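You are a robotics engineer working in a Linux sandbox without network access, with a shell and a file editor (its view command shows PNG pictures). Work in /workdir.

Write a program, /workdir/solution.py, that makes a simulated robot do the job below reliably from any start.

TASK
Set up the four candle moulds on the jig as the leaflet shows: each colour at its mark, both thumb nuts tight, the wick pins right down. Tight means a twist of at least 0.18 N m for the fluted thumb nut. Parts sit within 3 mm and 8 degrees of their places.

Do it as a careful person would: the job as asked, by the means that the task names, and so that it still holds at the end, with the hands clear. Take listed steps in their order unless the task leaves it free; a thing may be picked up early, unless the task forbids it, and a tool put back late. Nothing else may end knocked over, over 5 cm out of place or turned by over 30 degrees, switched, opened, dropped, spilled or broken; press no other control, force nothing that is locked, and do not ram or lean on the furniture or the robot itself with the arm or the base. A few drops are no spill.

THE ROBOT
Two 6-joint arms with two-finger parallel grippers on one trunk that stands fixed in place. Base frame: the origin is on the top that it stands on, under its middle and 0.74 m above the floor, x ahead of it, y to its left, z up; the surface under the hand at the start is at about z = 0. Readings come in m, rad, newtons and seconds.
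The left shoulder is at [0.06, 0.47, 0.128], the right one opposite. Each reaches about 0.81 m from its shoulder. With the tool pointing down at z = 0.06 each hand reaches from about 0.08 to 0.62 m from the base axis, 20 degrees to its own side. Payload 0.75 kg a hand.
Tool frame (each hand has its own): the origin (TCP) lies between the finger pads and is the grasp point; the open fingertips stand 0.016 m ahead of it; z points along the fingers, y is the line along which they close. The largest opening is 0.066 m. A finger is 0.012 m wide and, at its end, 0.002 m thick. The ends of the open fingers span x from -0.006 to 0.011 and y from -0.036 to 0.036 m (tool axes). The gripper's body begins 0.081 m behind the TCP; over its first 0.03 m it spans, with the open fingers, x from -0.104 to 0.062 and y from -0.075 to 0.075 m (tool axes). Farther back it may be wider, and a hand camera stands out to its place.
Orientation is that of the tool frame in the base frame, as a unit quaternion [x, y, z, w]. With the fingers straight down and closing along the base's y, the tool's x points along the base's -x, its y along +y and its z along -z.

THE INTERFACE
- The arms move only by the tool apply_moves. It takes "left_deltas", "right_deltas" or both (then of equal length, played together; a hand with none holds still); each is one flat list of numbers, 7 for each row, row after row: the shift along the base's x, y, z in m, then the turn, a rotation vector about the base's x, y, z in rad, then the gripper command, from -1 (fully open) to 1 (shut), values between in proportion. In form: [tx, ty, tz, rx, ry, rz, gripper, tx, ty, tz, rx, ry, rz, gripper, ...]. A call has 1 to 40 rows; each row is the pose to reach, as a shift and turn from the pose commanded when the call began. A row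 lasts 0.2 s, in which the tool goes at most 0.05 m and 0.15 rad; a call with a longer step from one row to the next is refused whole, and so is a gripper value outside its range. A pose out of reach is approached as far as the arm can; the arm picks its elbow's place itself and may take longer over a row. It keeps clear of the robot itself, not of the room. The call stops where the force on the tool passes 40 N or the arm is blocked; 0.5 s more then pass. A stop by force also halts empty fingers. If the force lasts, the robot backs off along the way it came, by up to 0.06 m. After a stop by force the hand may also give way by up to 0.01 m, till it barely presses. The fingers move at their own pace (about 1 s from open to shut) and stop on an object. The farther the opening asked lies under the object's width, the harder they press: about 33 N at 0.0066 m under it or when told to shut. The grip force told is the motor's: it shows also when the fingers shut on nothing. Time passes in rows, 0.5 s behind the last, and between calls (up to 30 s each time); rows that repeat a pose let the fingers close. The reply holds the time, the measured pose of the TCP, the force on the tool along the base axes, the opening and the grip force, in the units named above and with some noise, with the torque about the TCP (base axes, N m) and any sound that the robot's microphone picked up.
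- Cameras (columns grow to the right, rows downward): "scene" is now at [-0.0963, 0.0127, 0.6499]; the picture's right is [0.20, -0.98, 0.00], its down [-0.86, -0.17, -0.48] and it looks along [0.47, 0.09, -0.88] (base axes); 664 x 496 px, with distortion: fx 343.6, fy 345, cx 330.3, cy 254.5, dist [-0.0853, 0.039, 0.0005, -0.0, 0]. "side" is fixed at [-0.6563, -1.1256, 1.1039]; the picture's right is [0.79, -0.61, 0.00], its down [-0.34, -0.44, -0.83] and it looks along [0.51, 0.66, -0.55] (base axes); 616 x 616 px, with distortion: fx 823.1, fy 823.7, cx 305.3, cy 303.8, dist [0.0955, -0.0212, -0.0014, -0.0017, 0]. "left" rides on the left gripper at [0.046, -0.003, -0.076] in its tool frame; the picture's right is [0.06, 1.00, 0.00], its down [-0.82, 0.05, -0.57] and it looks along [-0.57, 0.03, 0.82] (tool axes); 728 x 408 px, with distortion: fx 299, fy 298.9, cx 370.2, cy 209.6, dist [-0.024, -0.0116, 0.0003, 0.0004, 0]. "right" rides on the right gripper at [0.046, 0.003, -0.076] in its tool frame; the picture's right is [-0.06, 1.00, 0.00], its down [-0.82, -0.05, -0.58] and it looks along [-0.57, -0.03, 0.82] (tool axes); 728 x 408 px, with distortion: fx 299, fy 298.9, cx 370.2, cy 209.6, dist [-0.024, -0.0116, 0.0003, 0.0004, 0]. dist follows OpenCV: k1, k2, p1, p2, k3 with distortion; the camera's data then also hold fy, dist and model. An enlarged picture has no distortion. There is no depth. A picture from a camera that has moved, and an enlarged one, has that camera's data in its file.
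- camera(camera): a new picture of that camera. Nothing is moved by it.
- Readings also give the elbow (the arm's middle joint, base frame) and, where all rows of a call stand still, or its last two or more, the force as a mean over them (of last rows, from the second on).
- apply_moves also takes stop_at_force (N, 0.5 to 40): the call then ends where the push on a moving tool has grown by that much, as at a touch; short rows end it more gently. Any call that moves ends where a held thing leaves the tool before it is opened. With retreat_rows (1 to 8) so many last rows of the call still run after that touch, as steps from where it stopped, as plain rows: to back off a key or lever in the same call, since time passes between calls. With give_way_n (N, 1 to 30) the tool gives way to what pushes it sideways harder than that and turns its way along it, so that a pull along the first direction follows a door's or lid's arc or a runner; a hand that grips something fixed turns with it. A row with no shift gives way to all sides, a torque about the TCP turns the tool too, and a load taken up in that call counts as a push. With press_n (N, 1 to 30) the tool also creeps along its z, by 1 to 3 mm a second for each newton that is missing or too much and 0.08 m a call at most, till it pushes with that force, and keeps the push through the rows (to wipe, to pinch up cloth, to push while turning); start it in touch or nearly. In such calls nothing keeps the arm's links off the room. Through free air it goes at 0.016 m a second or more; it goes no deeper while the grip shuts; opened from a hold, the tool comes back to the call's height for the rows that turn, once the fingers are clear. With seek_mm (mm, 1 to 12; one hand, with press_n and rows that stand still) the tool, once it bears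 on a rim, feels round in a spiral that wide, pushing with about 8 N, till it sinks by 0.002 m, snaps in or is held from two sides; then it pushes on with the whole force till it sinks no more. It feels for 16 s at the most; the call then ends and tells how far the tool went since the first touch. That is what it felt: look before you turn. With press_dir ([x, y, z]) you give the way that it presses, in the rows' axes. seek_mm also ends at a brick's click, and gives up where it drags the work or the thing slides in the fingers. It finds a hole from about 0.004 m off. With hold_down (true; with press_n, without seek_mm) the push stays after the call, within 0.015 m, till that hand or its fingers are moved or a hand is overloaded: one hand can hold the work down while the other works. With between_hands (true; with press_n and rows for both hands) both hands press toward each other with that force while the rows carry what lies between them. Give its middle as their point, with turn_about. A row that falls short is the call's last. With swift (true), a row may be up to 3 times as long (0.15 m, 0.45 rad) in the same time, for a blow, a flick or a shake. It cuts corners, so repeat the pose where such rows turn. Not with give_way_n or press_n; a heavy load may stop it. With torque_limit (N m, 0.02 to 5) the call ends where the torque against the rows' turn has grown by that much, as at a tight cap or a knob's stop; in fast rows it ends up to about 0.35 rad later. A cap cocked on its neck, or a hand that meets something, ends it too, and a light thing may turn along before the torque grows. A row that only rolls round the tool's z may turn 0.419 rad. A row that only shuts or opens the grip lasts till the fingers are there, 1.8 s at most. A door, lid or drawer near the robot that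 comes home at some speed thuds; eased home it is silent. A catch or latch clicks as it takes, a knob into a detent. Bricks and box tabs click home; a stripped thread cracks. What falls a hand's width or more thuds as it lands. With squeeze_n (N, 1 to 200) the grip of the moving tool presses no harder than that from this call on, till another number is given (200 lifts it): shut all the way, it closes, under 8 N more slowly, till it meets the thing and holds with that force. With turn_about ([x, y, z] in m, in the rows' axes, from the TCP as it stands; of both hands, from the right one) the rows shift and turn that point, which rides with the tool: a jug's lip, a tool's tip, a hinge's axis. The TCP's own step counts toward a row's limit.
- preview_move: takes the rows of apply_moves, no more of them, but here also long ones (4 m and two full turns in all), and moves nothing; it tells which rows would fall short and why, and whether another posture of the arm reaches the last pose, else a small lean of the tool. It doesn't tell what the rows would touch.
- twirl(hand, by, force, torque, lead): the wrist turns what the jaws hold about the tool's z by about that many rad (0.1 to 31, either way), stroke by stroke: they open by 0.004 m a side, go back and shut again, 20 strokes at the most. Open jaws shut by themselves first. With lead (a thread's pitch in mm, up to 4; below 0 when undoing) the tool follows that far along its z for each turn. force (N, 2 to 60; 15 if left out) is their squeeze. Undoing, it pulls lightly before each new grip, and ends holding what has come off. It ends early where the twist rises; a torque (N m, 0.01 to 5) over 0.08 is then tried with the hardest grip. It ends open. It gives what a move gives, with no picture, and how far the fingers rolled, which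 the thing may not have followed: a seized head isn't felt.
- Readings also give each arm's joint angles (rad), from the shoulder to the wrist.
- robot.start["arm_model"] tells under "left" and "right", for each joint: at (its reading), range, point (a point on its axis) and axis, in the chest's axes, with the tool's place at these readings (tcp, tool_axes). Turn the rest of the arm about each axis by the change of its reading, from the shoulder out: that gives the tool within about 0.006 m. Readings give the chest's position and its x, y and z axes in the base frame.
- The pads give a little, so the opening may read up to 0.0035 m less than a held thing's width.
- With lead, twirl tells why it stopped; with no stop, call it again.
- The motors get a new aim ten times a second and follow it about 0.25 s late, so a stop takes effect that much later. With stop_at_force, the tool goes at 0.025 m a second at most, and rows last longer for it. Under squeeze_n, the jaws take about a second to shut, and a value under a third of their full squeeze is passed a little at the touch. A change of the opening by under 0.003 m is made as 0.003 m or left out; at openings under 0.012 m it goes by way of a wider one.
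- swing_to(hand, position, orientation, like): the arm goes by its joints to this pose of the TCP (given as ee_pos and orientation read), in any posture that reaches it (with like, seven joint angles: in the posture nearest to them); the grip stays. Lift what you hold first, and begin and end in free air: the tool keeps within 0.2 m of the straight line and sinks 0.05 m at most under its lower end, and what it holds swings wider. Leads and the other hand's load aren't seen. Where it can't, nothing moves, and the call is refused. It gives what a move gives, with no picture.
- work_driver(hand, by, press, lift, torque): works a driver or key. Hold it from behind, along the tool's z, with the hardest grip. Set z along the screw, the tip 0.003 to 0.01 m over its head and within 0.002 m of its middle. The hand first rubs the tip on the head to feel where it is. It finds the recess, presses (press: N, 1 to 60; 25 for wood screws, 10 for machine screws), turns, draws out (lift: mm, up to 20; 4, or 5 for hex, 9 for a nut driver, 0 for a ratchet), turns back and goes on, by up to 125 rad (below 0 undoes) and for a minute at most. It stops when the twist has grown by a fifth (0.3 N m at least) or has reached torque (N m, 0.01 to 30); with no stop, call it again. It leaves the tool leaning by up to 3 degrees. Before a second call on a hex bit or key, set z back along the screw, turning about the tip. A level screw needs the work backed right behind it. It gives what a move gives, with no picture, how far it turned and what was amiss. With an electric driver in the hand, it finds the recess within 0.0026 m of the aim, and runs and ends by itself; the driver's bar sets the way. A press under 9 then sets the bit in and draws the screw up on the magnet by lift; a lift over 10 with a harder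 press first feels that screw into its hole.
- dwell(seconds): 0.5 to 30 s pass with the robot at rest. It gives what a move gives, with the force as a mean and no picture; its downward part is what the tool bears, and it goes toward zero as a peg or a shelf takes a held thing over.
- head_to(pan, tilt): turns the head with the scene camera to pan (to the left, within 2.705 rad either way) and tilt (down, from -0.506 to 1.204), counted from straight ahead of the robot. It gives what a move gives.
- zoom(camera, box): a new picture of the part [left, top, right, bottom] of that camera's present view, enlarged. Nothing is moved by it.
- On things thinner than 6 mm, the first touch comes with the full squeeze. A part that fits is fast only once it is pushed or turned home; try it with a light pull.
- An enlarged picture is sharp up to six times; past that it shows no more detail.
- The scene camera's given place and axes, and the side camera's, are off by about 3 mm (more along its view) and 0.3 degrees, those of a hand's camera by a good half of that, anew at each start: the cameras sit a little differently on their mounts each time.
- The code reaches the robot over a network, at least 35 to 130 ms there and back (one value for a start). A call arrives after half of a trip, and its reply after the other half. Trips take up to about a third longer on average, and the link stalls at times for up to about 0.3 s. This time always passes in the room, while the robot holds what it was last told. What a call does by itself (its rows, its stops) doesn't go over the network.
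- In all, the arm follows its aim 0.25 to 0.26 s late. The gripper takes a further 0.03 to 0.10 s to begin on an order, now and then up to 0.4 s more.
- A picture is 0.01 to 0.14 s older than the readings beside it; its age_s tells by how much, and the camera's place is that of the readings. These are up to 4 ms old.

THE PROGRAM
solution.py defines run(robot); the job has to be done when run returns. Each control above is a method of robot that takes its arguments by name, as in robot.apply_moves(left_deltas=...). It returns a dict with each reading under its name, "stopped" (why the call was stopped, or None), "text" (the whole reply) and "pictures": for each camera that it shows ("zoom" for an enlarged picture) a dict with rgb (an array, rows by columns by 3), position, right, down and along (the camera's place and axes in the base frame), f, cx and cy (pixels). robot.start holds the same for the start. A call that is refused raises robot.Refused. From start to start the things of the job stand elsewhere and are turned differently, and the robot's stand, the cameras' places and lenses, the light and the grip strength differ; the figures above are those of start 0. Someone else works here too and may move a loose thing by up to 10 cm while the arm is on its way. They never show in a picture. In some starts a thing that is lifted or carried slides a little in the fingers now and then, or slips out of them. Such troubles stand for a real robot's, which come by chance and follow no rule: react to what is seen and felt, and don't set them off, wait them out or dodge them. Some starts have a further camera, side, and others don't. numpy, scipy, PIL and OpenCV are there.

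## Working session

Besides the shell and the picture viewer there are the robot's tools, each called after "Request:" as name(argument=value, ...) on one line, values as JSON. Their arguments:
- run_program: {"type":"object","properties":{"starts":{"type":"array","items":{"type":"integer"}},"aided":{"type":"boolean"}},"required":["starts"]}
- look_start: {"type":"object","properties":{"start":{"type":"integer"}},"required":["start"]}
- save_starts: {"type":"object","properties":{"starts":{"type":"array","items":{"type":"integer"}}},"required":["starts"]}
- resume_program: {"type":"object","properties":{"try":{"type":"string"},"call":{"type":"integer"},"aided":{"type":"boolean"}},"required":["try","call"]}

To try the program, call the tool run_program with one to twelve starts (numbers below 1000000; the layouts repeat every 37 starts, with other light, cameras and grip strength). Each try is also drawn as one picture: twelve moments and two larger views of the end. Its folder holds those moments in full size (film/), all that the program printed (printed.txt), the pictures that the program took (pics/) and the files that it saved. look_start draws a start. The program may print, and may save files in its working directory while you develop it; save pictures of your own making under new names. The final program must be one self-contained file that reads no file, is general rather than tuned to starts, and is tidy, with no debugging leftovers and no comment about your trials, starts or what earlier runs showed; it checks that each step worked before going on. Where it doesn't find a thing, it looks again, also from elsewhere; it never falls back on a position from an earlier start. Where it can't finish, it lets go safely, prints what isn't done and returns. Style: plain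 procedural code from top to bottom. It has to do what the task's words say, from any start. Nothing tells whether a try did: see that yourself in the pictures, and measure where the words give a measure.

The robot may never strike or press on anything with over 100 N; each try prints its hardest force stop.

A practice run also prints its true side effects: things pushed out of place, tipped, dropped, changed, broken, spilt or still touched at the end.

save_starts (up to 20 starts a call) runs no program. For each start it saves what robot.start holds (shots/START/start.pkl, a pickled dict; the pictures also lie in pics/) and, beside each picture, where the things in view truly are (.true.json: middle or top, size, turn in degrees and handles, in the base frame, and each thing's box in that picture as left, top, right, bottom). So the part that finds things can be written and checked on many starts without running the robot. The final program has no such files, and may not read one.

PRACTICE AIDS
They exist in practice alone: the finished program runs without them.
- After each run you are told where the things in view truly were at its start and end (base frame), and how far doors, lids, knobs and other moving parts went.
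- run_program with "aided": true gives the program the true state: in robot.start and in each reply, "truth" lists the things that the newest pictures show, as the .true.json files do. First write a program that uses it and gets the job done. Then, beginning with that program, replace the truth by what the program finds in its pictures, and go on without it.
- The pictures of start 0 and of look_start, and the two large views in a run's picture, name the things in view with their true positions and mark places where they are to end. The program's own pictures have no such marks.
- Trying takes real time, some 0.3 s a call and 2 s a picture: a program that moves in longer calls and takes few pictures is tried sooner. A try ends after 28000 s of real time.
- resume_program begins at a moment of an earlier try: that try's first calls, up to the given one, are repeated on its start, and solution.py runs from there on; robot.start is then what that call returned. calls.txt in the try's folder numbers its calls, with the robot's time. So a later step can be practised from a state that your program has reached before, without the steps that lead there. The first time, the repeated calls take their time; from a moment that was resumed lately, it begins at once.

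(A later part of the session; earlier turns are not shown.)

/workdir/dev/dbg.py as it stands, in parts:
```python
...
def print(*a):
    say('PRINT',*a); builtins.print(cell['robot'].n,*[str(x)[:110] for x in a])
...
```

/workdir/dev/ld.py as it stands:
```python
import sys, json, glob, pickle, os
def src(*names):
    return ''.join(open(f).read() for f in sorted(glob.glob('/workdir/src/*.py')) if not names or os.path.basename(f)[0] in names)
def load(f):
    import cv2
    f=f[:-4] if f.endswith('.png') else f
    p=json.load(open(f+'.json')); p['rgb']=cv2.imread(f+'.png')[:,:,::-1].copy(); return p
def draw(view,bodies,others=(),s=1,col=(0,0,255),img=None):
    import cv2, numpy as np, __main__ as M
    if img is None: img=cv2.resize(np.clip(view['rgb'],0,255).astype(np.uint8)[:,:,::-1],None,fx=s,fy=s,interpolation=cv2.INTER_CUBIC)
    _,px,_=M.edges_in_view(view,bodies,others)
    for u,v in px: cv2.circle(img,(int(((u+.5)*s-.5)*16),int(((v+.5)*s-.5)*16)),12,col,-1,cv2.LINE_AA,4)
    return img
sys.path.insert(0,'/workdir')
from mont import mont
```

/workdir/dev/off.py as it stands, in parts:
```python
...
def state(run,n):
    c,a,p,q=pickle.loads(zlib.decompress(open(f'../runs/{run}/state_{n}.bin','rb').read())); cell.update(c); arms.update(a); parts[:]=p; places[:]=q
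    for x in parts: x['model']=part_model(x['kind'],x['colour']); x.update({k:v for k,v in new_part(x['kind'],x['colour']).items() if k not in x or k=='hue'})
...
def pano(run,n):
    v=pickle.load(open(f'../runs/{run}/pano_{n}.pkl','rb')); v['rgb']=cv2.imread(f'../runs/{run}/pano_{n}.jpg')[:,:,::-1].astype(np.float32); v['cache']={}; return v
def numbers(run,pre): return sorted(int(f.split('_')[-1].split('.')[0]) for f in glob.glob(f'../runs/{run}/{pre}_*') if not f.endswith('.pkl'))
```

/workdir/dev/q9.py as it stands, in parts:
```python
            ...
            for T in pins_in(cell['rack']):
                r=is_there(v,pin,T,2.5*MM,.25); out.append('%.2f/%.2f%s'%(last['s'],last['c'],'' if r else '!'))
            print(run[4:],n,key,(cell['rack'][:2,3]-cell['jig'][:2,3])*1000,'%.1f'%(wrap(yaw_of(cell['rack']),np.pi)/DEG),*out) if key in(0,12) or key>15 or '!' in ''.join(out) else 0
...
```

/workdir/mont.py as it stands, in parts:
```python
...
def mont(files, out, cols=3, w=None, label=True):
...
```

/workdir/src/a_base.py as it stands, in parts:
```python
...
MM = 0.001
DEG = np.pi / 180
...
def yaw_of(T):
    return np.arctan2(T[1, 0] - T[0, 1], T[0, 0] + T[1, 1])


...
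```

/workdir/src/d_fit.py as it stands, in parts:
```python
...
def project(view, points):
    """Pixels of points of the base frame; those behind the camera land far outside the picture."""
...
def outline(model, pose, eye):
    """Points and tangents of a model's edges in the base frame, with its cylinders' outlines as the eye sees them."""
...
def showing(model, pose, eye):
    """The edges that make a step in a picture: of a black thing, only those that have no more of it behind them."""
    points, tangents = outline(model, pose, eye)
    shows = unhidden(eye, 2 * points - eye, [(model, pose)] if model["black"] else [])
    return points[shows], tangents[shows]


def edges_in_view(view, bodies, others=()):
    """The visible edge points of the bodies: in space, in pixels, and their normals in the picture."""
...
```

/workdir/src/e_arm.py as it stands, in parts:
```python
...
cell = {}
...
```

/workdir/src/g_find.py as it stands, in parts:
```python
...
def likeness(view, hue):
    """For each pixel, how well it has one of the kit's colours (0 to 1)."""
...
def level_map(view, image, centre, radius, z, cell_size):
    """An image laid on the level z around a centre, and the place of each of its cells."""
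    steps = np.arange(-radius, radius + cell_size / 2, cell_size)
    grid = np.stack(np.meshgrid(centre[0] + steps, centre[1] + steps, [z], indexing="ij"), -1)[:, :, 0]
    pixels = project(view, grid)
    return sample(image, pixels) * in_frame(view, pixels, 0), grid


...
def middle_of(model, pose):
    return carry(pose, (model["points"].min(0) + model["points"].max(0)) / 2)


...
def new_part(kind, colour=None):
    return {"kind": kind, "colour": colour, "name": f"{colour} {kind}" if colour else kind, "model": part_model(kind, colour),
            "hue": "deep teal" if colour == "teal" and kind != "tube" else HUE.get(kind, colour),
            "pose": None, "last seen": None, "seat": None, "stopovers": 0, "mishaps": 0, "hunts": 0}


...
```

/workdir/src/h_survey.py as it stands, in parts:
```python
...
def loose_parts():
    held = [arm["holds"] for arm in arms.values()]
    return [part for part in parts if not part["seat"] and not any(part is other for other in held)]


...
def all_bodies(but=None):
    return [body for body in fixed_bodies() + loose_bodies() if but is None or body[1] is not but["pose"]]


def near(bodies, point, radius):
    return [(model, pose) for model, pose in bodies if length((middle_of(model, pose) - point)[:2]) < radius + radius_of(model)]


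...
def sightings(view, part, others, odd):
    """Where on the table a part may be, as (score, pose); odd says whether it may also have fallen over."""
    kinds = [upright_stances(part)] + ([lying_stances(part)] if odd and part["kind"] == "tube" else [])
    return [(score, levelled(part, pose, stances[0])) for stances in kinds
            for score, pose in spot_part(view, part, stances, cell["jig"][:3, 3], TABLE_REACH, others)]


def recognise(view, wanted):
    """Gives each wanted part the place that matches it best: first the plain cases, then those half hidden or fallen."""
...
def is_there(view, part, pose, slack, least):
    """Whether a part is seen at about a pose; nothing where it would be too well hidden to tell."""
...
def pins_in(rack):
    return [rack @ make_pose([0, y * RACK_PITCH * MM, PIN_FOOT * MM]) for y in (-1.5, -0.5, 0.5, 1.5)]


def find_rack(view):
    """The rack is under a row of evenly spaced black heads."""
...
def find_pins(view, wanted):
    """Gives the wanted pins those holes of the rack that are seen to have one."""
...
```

View /workdir/runs/016_start13/pano_53.jpg

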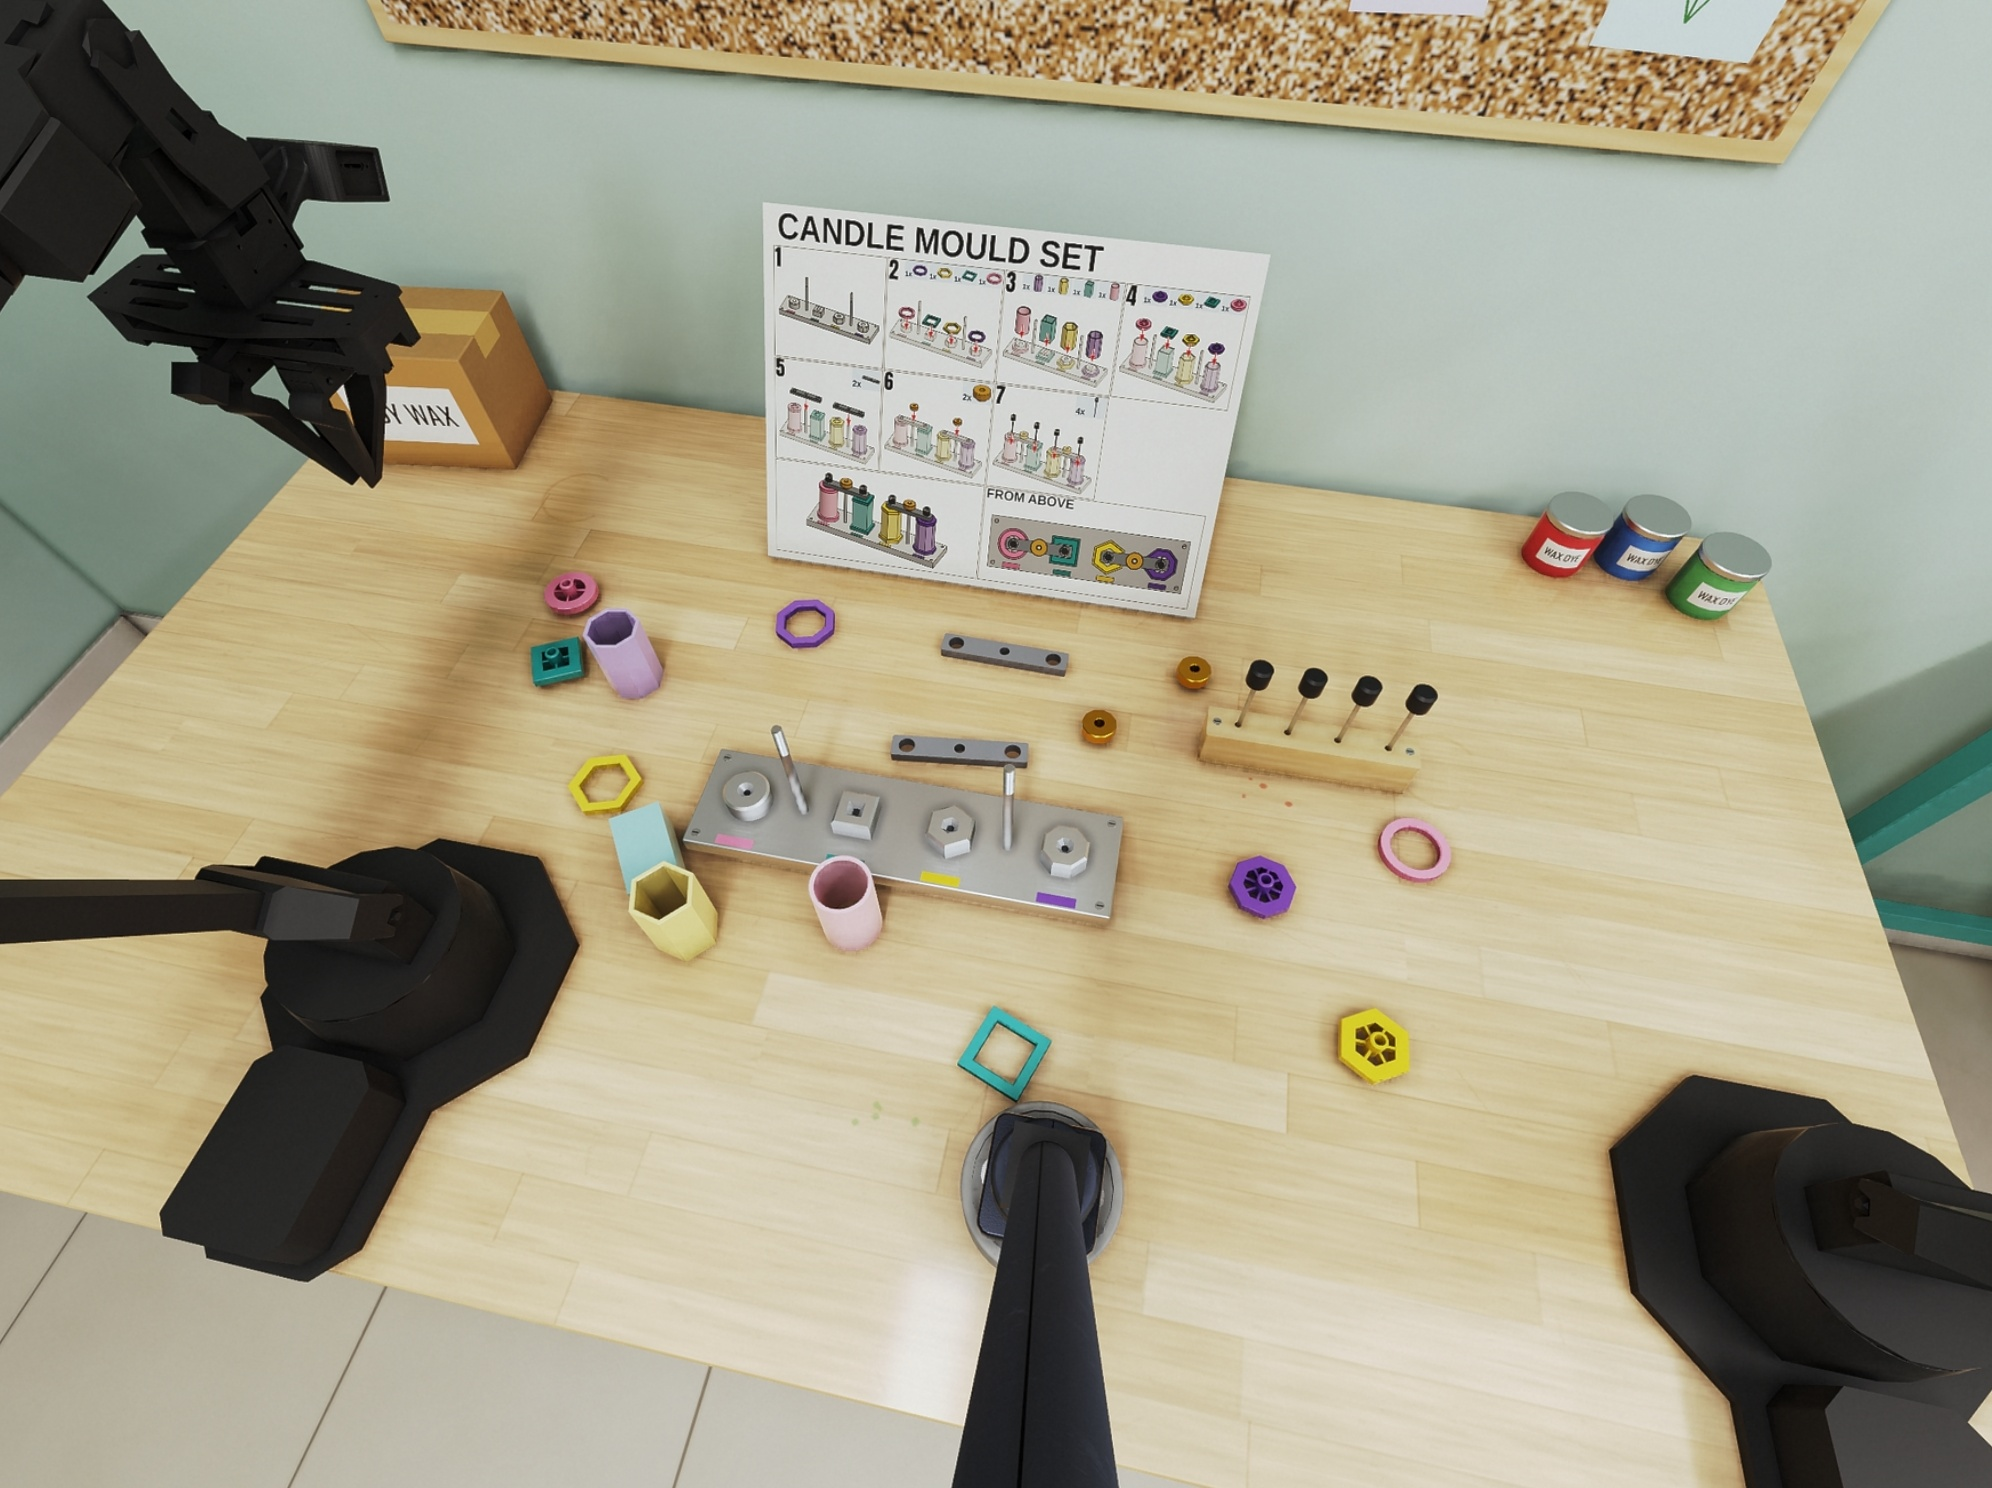

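```bash
cd /workdir/dev; cat > /tmp/t1.py <<'E'
from off import *
run='016_start13'; state(run,53); v=pano(run,53); cell.pop('rack',None)
for p in loose_parts():
    if p['kind'] in('pin','bar'): p['pose']=None
find_rack(v); print(cell['rack'][:3,3], yaw_of(cell['rack'])/DEG)
pin=new_part('pin')
for T in pins_in(cell['rack']):
    body=(pin['model'],T); others=near(all_bodies(pin),middle_of(*body),.12)
    print(len(edges_in_view(v,[body],others)[0]),len(edges_in_view(v,[body])[0]),len(others), len(outline(*body,v['pose'][:3,3])[0]), len(showing(*body,v['pose'][:3,3])[0]))
E
cp /tmp/t1.py t1.py; python3 t1.py
```

```text
[ 0.38 -0.16 -0.  ] -179.85267968602392
84 129 5 188 129
84 129 4 188 129
85 129 4 188 129
84 129 2 188 129
```

```bash
cd /workdir/dev; python3 - <<'E'
s=open('q9.py').read()
s=s.replace("""r=is_there(v,pin,T,2.5*MM,.25); out.append('%.2f/%.2f%s'%(last['s'],last['c'],'' if r else '!'))""","""r=is_there(v,pin,T,2.5*MM,.25); out.append('None!' if r is None else '%.2f/%.2f%s'%(last['s'],last['c'],'' if r else '!'))""")
open('q9.py','w').write(s)
E
time python3 q9.py
```

```text
Traceback (most recent call last):
  File "/workdir/dev/q9.py", line 19, in <module>
    r=is_there(v,pin,T,2.5*MM,.25); out.append('None!' if r is None else '%.2f/%.2f%s'%(last['s'],last['c'],'' if r else '!'))
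                                                                                        ~~~~^^^^^
KeyError: 's'

real	0m2.392s
user	0m2.342s
sys	0m0.227s
```

```bash
cd /workdir/dev; sed -i 's/^from off import \*/exec(open("off.py").read())/' q9.py; time python3 q9.py
```

```text
start0 18 0 [ 137.29 -312.59] -0.3 0.96/0.75 0.95/0.76 0.97/0.61 0.89/0.62
start10 17 0 [ 137.71 -310.74] 0.2 0.93/0.76 0.97/0.61 0.94/0.62 0.99/0.61
start10 412 12 [ 136.05 -310.14] 0.5 0.99/0.63 0.98/0.62 0.98/0.76 1.00/0.76
start11 17 0 [ 137.35 -312.23] 0.0 1.00/0.61 1.00/0.61 1.00/0.76 1.00/0.71
start11 420 12 [ 137.55 -312.52] -0.1 1.00/0.62 1.00/0.60 1.00/0.75 1.00/0.76
start11 780 16 [ 135.94 -311.77] -0.0 1.00/0.75 1.00/0.74 1.00/0.60 0.97/0.61
start12 14 0 [ 137.9  -312.49] -0.1 1.00/0.59 1.00/0.59 0.99/0.74 1.00/0.72
start13 17 0 [ 137.87 -311.26] 0.1 1.00/0.75 0.98/0.75 0.98/0.61 0.92/0.61
start14 18 0 [ 136.85 -312.26] -0.1 1.00/0.59 1.00/0.58 1.00/0.72 0.96/0.68
start14 454 12 [ 136.62 -312.73] -0.2 1.00/0.72 1.00/0.72 1.00/0.59 1.00/0.59
start16 18 0 [ 136.18 -312.48] -0.3 0.95/0.60 0.95/0.61 0.90/0.72 1.00/0.71
start16 397 12 [ 137.27 -312.92] -0.4 1.00/0.73 1.00/0.74 1.00/0.60 0.95/0.61
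start16 752 16 [ 137.06 -312.92] -0.4 0.99/0.61 1.00/0.60 1.00/0.75 1.00/0.73
start18 17 0 [ 137.55 -312.32] -0.1 1.00/0.70 1.00/0.69 0.97/0.56 0.94/0.52
start18 416 12 [ 138.05 -313.19] -0.3 1.00/0.68 1.00/0.70 0.95/0.57 0.93/0.58
start2 14 0 [ 138.68 -311.85] 0.2 1.00/0.70 1.00/0.68 1.00/0.55 0.98/0.56
start2 432 12 [ 139.3  -312.54] -0.1 1.00/0.67 1.00/0.66 0.98/0.53 0.98/0.54
start2 845 16 [ 138.75 -312.08] -0.1 1.00/0.67 0.99/0.68 0.98/0.54 0.98/0.55
016_start2 951 NO RACK
start3 18 0 [ 137.43 -312.81] -0.4 1.00/0.56 0.98/0.55 1.00/0.67 0.95/0.61
start3 423 12 [ 137.67 -313.44] -0.6 0.95/0.55 0.95/0.54 0.98/0.68 1.00/0.69
start3 923 16 [ 137.53 -313.17] -1.4 0.99/0.68 1.00/0.69 0.94/0.55 0.97/0.56
start4 18 0 [ 136.95 -312.07] -0.1 0.98/0.74 1.00/0.74 0.98/0.61 0.95/0.62
start6 17 0 [ 136.51 -310.93] 0.1 1.00/0.75 0.99/0.61 0.98/0.61 0.99/0.61
start6 396 12 [ 136.4  -311.39] -0.1 0.96/0.61 0.99/0.61 0.98/0.62 1.00/0.74
loose seal 54 hidden 0 [0.51 0.8  0.89 0.92] []
loose tube 101 hidden 0 [0.49 0.6  0.73 0.79] []
loose cap 140 hidden 0 [0.6  0.73 0.81 0.85] []
loose nut 103 hidden 0 [0.54 0.67 0.74 0.77] []
seated seal 48 hidden 0 [0.68 0.7  0.77 0.8 ] []
seated tube 38 hidden 0 [0.52 0.62 0.66 0.71] []
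seated cap 38 hidden 0 [0.78 0.79 0.81 0.83] []
seated bar 14 hidden 0 [0.48 0.49 0.59 0.71] []
seated nut 10 hidden 0 [0.61 0.63 0.66 0.72] []
seated pin 1 hidden 0 [0.46 0.46 0.46 0.46] []
real	1m57.432s
user	1m55.063s
sys	0m2.178s
```

```bash
cd /workdir/dev; cat > t1.py <<'E'
exec(open("off.py").read())
import time
_f=fit_edges; _c=colour_match; last={}
def fit_edges(*a,**k): r=_f(*a,**k); last['s']=r[1]; last['m']=r[0]; return r
def colour_match(*a): last['c']=_c(*a); return last['c']
# negatives: parts at their first place in later panoramas
for run in ('016_start2','016_start3','016_start16','016_start11'):
    N=numbers(run,'pano'); cell.clear(); state(run,N[0]); v=pano(run,N[0]); cell.pop('rack',None); find_rack(v); rack=cell['rack']
    n1=[n for n in numbers(run,'state') if n>=N[0]][1]; state(run,n1); first=[p['pose'] for p in parts]
    state(run,N[-1]); cell['rack']=rack; v=pano(run,N[-1]); out=[]
    for p in loose_parts(): p['pose']=None
    pin=new_part('pin')
    for p,T in list(zip(parts,first))[:16]+[(pin,T) for T in pins_in(rack)]:
        if T is None: continue
        q=dict(p,pose=None); r=is_there(v,q,T,2.5*MM,.25); out.append('%s:%s'%(p['kind'][0],'-' if r is None else '%.2f'%(last['s']*max(last['c'],0)**.5)))
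    print(run,*out)
for run,n in (('016_start6',396),('016_start10',412),('016_start18',416)):
    cell.clear(); N=numbers(run,'pano'); state(run,N[0]); v=pano(run,N[0]); cell.pop('rack',None); find_rack(v); rack=cell['rack']
    for p in parts: p['pose']=None
    t=time.time(); find_pins(v,[p for p in parts if p['kind']=='pin']); recognise(v,[p for p in parts if p['kind']!='pin']); print(run,'first',time.time()-t,[(p['name'],None if p['pose'] is None else p['pose'][:2,3]*1000) for p in parts if p['kind']=='bar' or p['pose'] is None])
    state(run,n); cell['rack']=rack; v=pano(run,n)
    for p in loose_parts(): p['pose']=None
    find_pins(v,[p for p in parts if p['kind']=='pin']); 
    b=[p for p in parts if p['kind']=='bar'][0]
    print([('%.2f'%s,T[:2,3]*1000) for s,T in sightings(v,b,all_bodies(),False)])
E
time python3 t1.py
```

```text
016_start2 s:0.00 s:0.00 s:0.00 s:0.00 t:0.00 t:0.00 t:0.01 t:0.00 c:0.00 c:0.00 c:0.00 c:0.00 b:0.00 b:0.03 n:0.00 n:0.00 p:0.00 p:0.00 p:0.72 p:0.72
016_start3 s:0.00 s:0.00 s:0.00 s:0.00 t:0.00 t:0.00 t:0.00 t:0.00 c:0.00 c:0.00 c:0.00 c:0.00 b:0.00 b:0.00 n:0.00 n:0.00 p:0.00 p:0.72 p:0.82 p:0.82
016_start16 s:0.00 s:0.94 s:0.00 s:0.00 t:0.00 t:0.00 t:0.00 t:0.00 c:0.00 c:0.00 c:0.00 c:0.00 b:0.00 b:0.00 n:0.00 n:0.00 p:0.00 p:0.78 p:0.86 p:0.86
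016_start11 s:0.00 s:0.89 s:0.00 s:0.00 t:0.00 t:0.00 t:0.00 t:0.00 c:0.00 c:0.00 c:0.00 c:0.00 b:0.00 b:0.03 n:0.00 n:0.00 p:0.77 p:0.78 p:0.86 p:0.87
016_start6 first 8.271564245223999 [('bar', array([372.08, 173.46])), ('bar', array([473.71, 271.07]))]
[('0.88', array([474.6, 270.8])), ('0.32', array([322.71, 208.84])), ('0.30', array([-22.33,  25.6 ])), ('0.21', array([-15.5, -37.9])), ('0.13', array([ 71.9 , 598.46]))]
016_start10 first 8.888611793518066 [('bar', array([452.8 , 174.65])), ('bar', array([384.18, 158.04]))]
[('0.86', array([453.89, 175.14])), ('0.29', array([302.22, 210.48])), ('0.29', array([-19.01,  28.85])), ('0.23', array([-11.52, -34.62])), ('0.13', array([ 70.36, 605.13]))]
016_start18 first 10.800943613052368 [('bar', None), ('bar', None)]
[('0.24', array([-21.37, -25.68])), ('0.15', array([ -92.28, -531.55])), ('0.11', array([ 69.94, 597.32])), ('0.11', array([ 69.32, 602.43])), ('0.09', array([   5.02, -541.65]))]
real	0m50.948s
user	0m50.722s
sys	0m1.450s
```

```bash
cd /workdir/dev; cat > t1.py <<'E'
exec(open("off.py").read())
run='016_start18'; N=numbers(run,'pano'); state(run,N[0]); v=pano(run,N[0])
L=likeness(v,'iron'); S=likeness(v,'steel')
img=v['rgb'][:,:,::-1].astype(np.uint8)
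bt=cell['big things']; px=project(v,bt[bt[:,2]==0]); im2=img.copy()
for u,w in px: cv2.circle(im2,(int(u),int(w)),2,(0,0,255),-1)
box=np.s_[400:1000,500:1400]
mont([im2[box],cv2.cvtColor((L*255).astype(np.uint8),cv2.COLOR_GRAY2BGR)[box]],'../pics/a.png',2,1800)
E
python3 t1.py
```

```text
(no output)
```

View /workdir/pics/a.png

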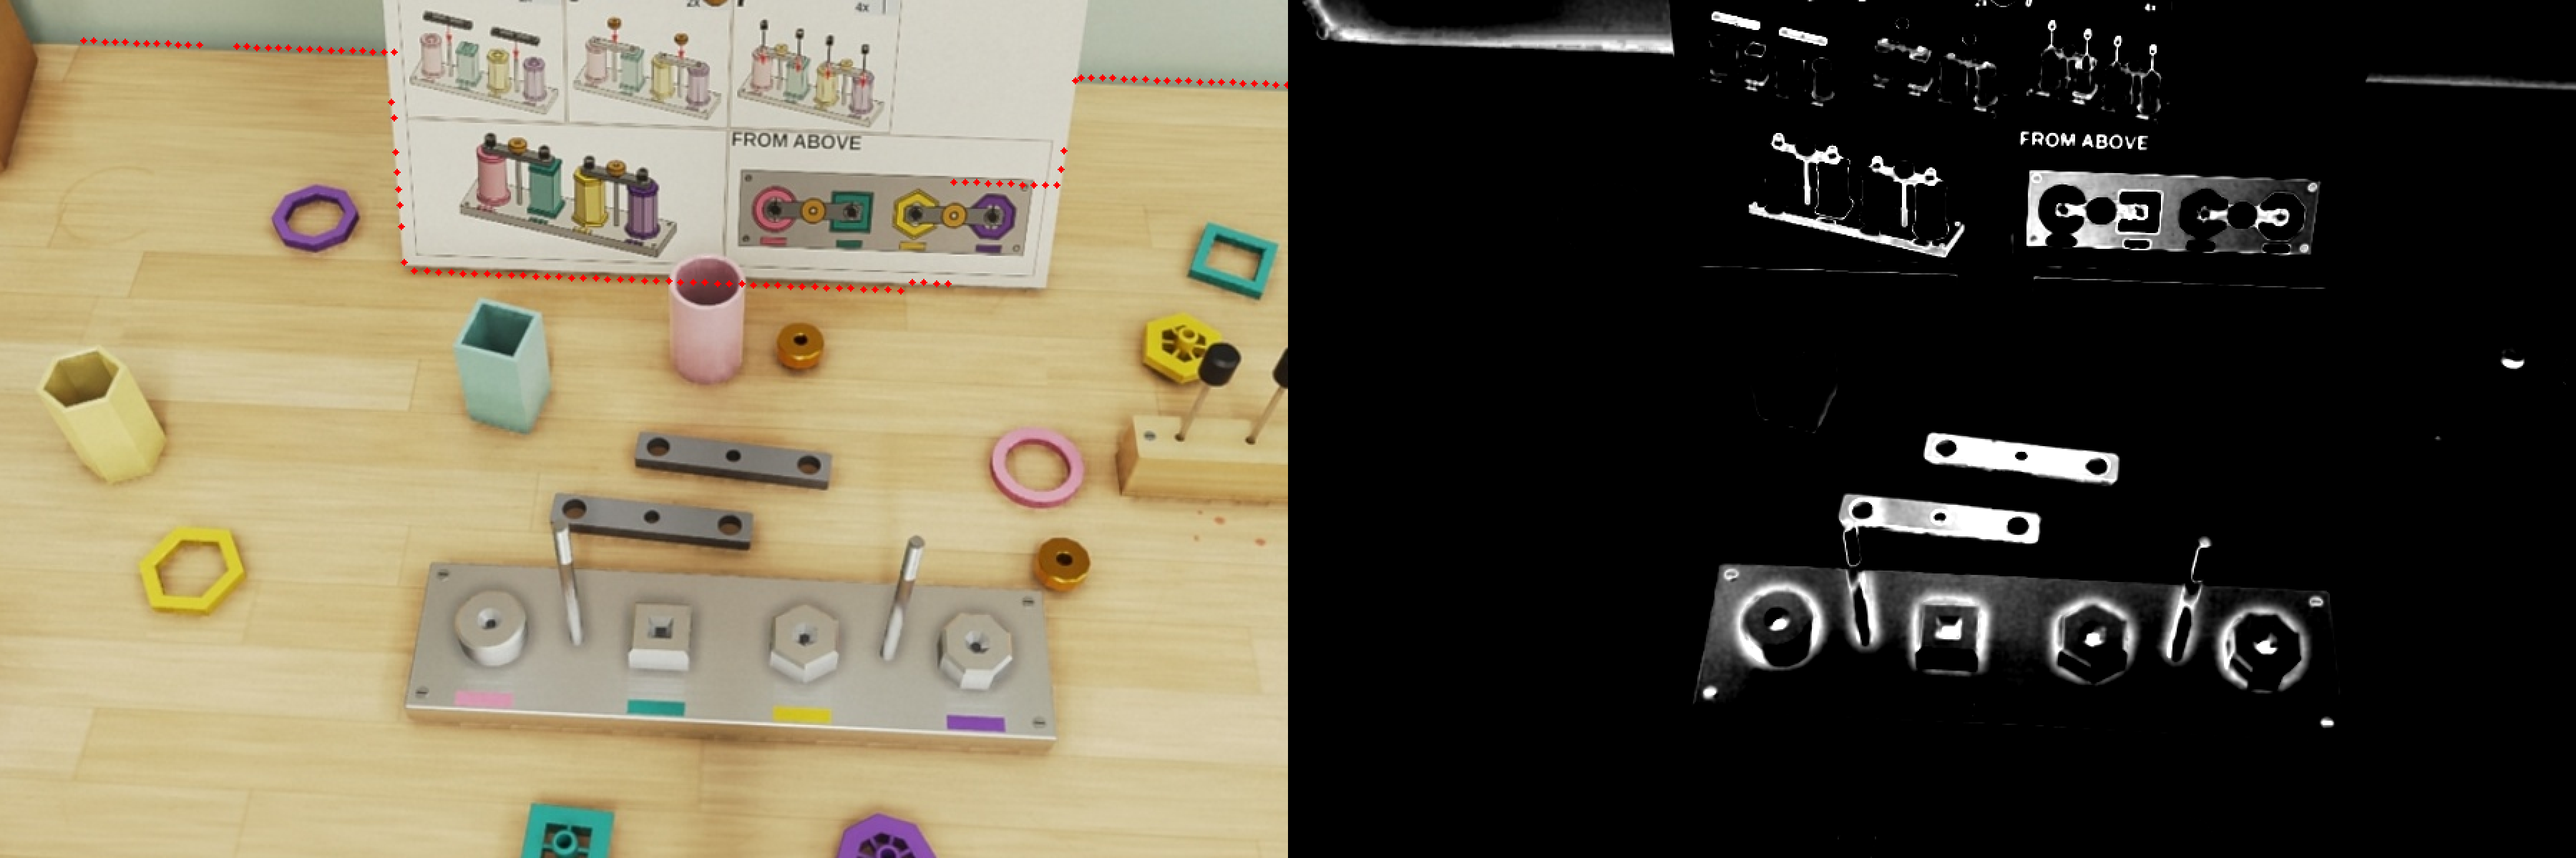

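```bash
cd /workdir/dev; cat > t1.py <<'E'
exec(open("off.py").read())
ims=[]
for run in sorted(os.path.basename(r) for r in glob.glob('../runs/016_*')):
    N=numbers(run,'pano'); cell.clear(); state(run,N[0]); v=pano(run,N[0])
    likeness(v,'wood'); red,blue,light=v['cache']['tint']
    c=np.array([cell['jig'][0,3]+0.22,0.1])
    f,grid=level_map(v,blue,c,0.9,0.0,4*MM); l,_=level_map(v,light,c,0.9,0.0,4*MM)
    im=cv2.applyColorMap(np.clip((f+0.1)/0.4*255,0,255).astype(np.uint8),cv2.COLORMAP_JET)
    bt=cell['big things']; bt=bt[bt[:,2]==0]
    for p in bt: im[int(round((p[0]-c[0]+0.9)/0.004)),int(round((p[1]-c[1]+0.9)/0.004))]=(255,255,255)
    ims.append(cv2.resize(im[170:300,40:410][::-1,::-1],None,fx=1.6,fy=1.6,interpolation=cv2.INTER_NEAREST))
    print(run,cell['jig'][:2,3]*1000, (bt[np.abs(bt[:,1]-cell['jig'][1,3])<0.03,0].min()-cell['jig'][0,3])*1000)
mont(ims,'../pics/a.png',3,1800)
E
python3 t1.py
```

```text
016_start0 [243.6   47.28] 256.0000000000008
016_start10 [290.33 204.05] 276.0000000000008
016_start11 [286.51  49.88] 276.00000000000085
016_start12 [292.12  -3.47] 264.0000000000008
016_start13 [237.81 151.08] 284.0000000000008
016_start14 [294.86  -1.65] 268.00000000000085
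016_start16 [240.73  47.45] 276.0000000000008
016_start18 [237.66   4.8 ] 276.0000000000008
016_start2 [291.32 -99.16] 284.0000000000008
016_start3 [243.69 -49.06] 288.0000000000008
016_start4 [290.27 101.34] 268.00000000000085
016_start6 [287.98 200.1 ] 276.00000000000085
```

View /workdir/pics/a.png

```text
read_image /workdir/pics/a.png failed: ret.returncode=1, ret.stderr=b'convert: the picture is 5400x2528 pixels; each side may be at most 4096\n'
```

```bash
cd /workdir/dev; cat ../mont.py; python3 -c "
import cv2; a=cv2.imread('../pics/a.png'); cv2.imwrite('../pics/a.png',cv2.resize(a,None,fx=1/3,fy=1/3,interpolation=cv2.INTER_AREA))"
```

```text
import sys, cv2, numpy as np
def mont(files, out, cols=3, w=None, label=True):
    ims=[cv2.imread(f) if isinstance(f,str) else f for f in files]
    if w: ims=[cv2.resize(i,(w,int(i.shape[0]*w/i.shape[1])),interpolation=cv2.INTER_AREA) for i in ims]
    H=max(i.shape[0] for i in ims); W=max(i.shape[1] for i in ims)
    rows=(len(ims)+cols-1)//cols
    o=np.zeros((rows*H,cols*W,3),np.uint8)
    for k,i in enumerate(ims):
        i=i.copy()
        if label and isinstance(files[k],str): cv2.putText(i,files[k].split('/')[-1][:-4],(3,14),0,0.5,(0,0,255),1,cv2.LINE_AA)
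        o[k//cols*H:k//cols*H+i.shape[0],k%cols*W:k%cols*W+i.shape[1]]=i
    cv2.imwrite(out,o)
if __name__=='__main__':
    mont(sys.argv[4:],sys.argv[1],int(sys.argv[2]),int(sys.argv[3]) or None)
```

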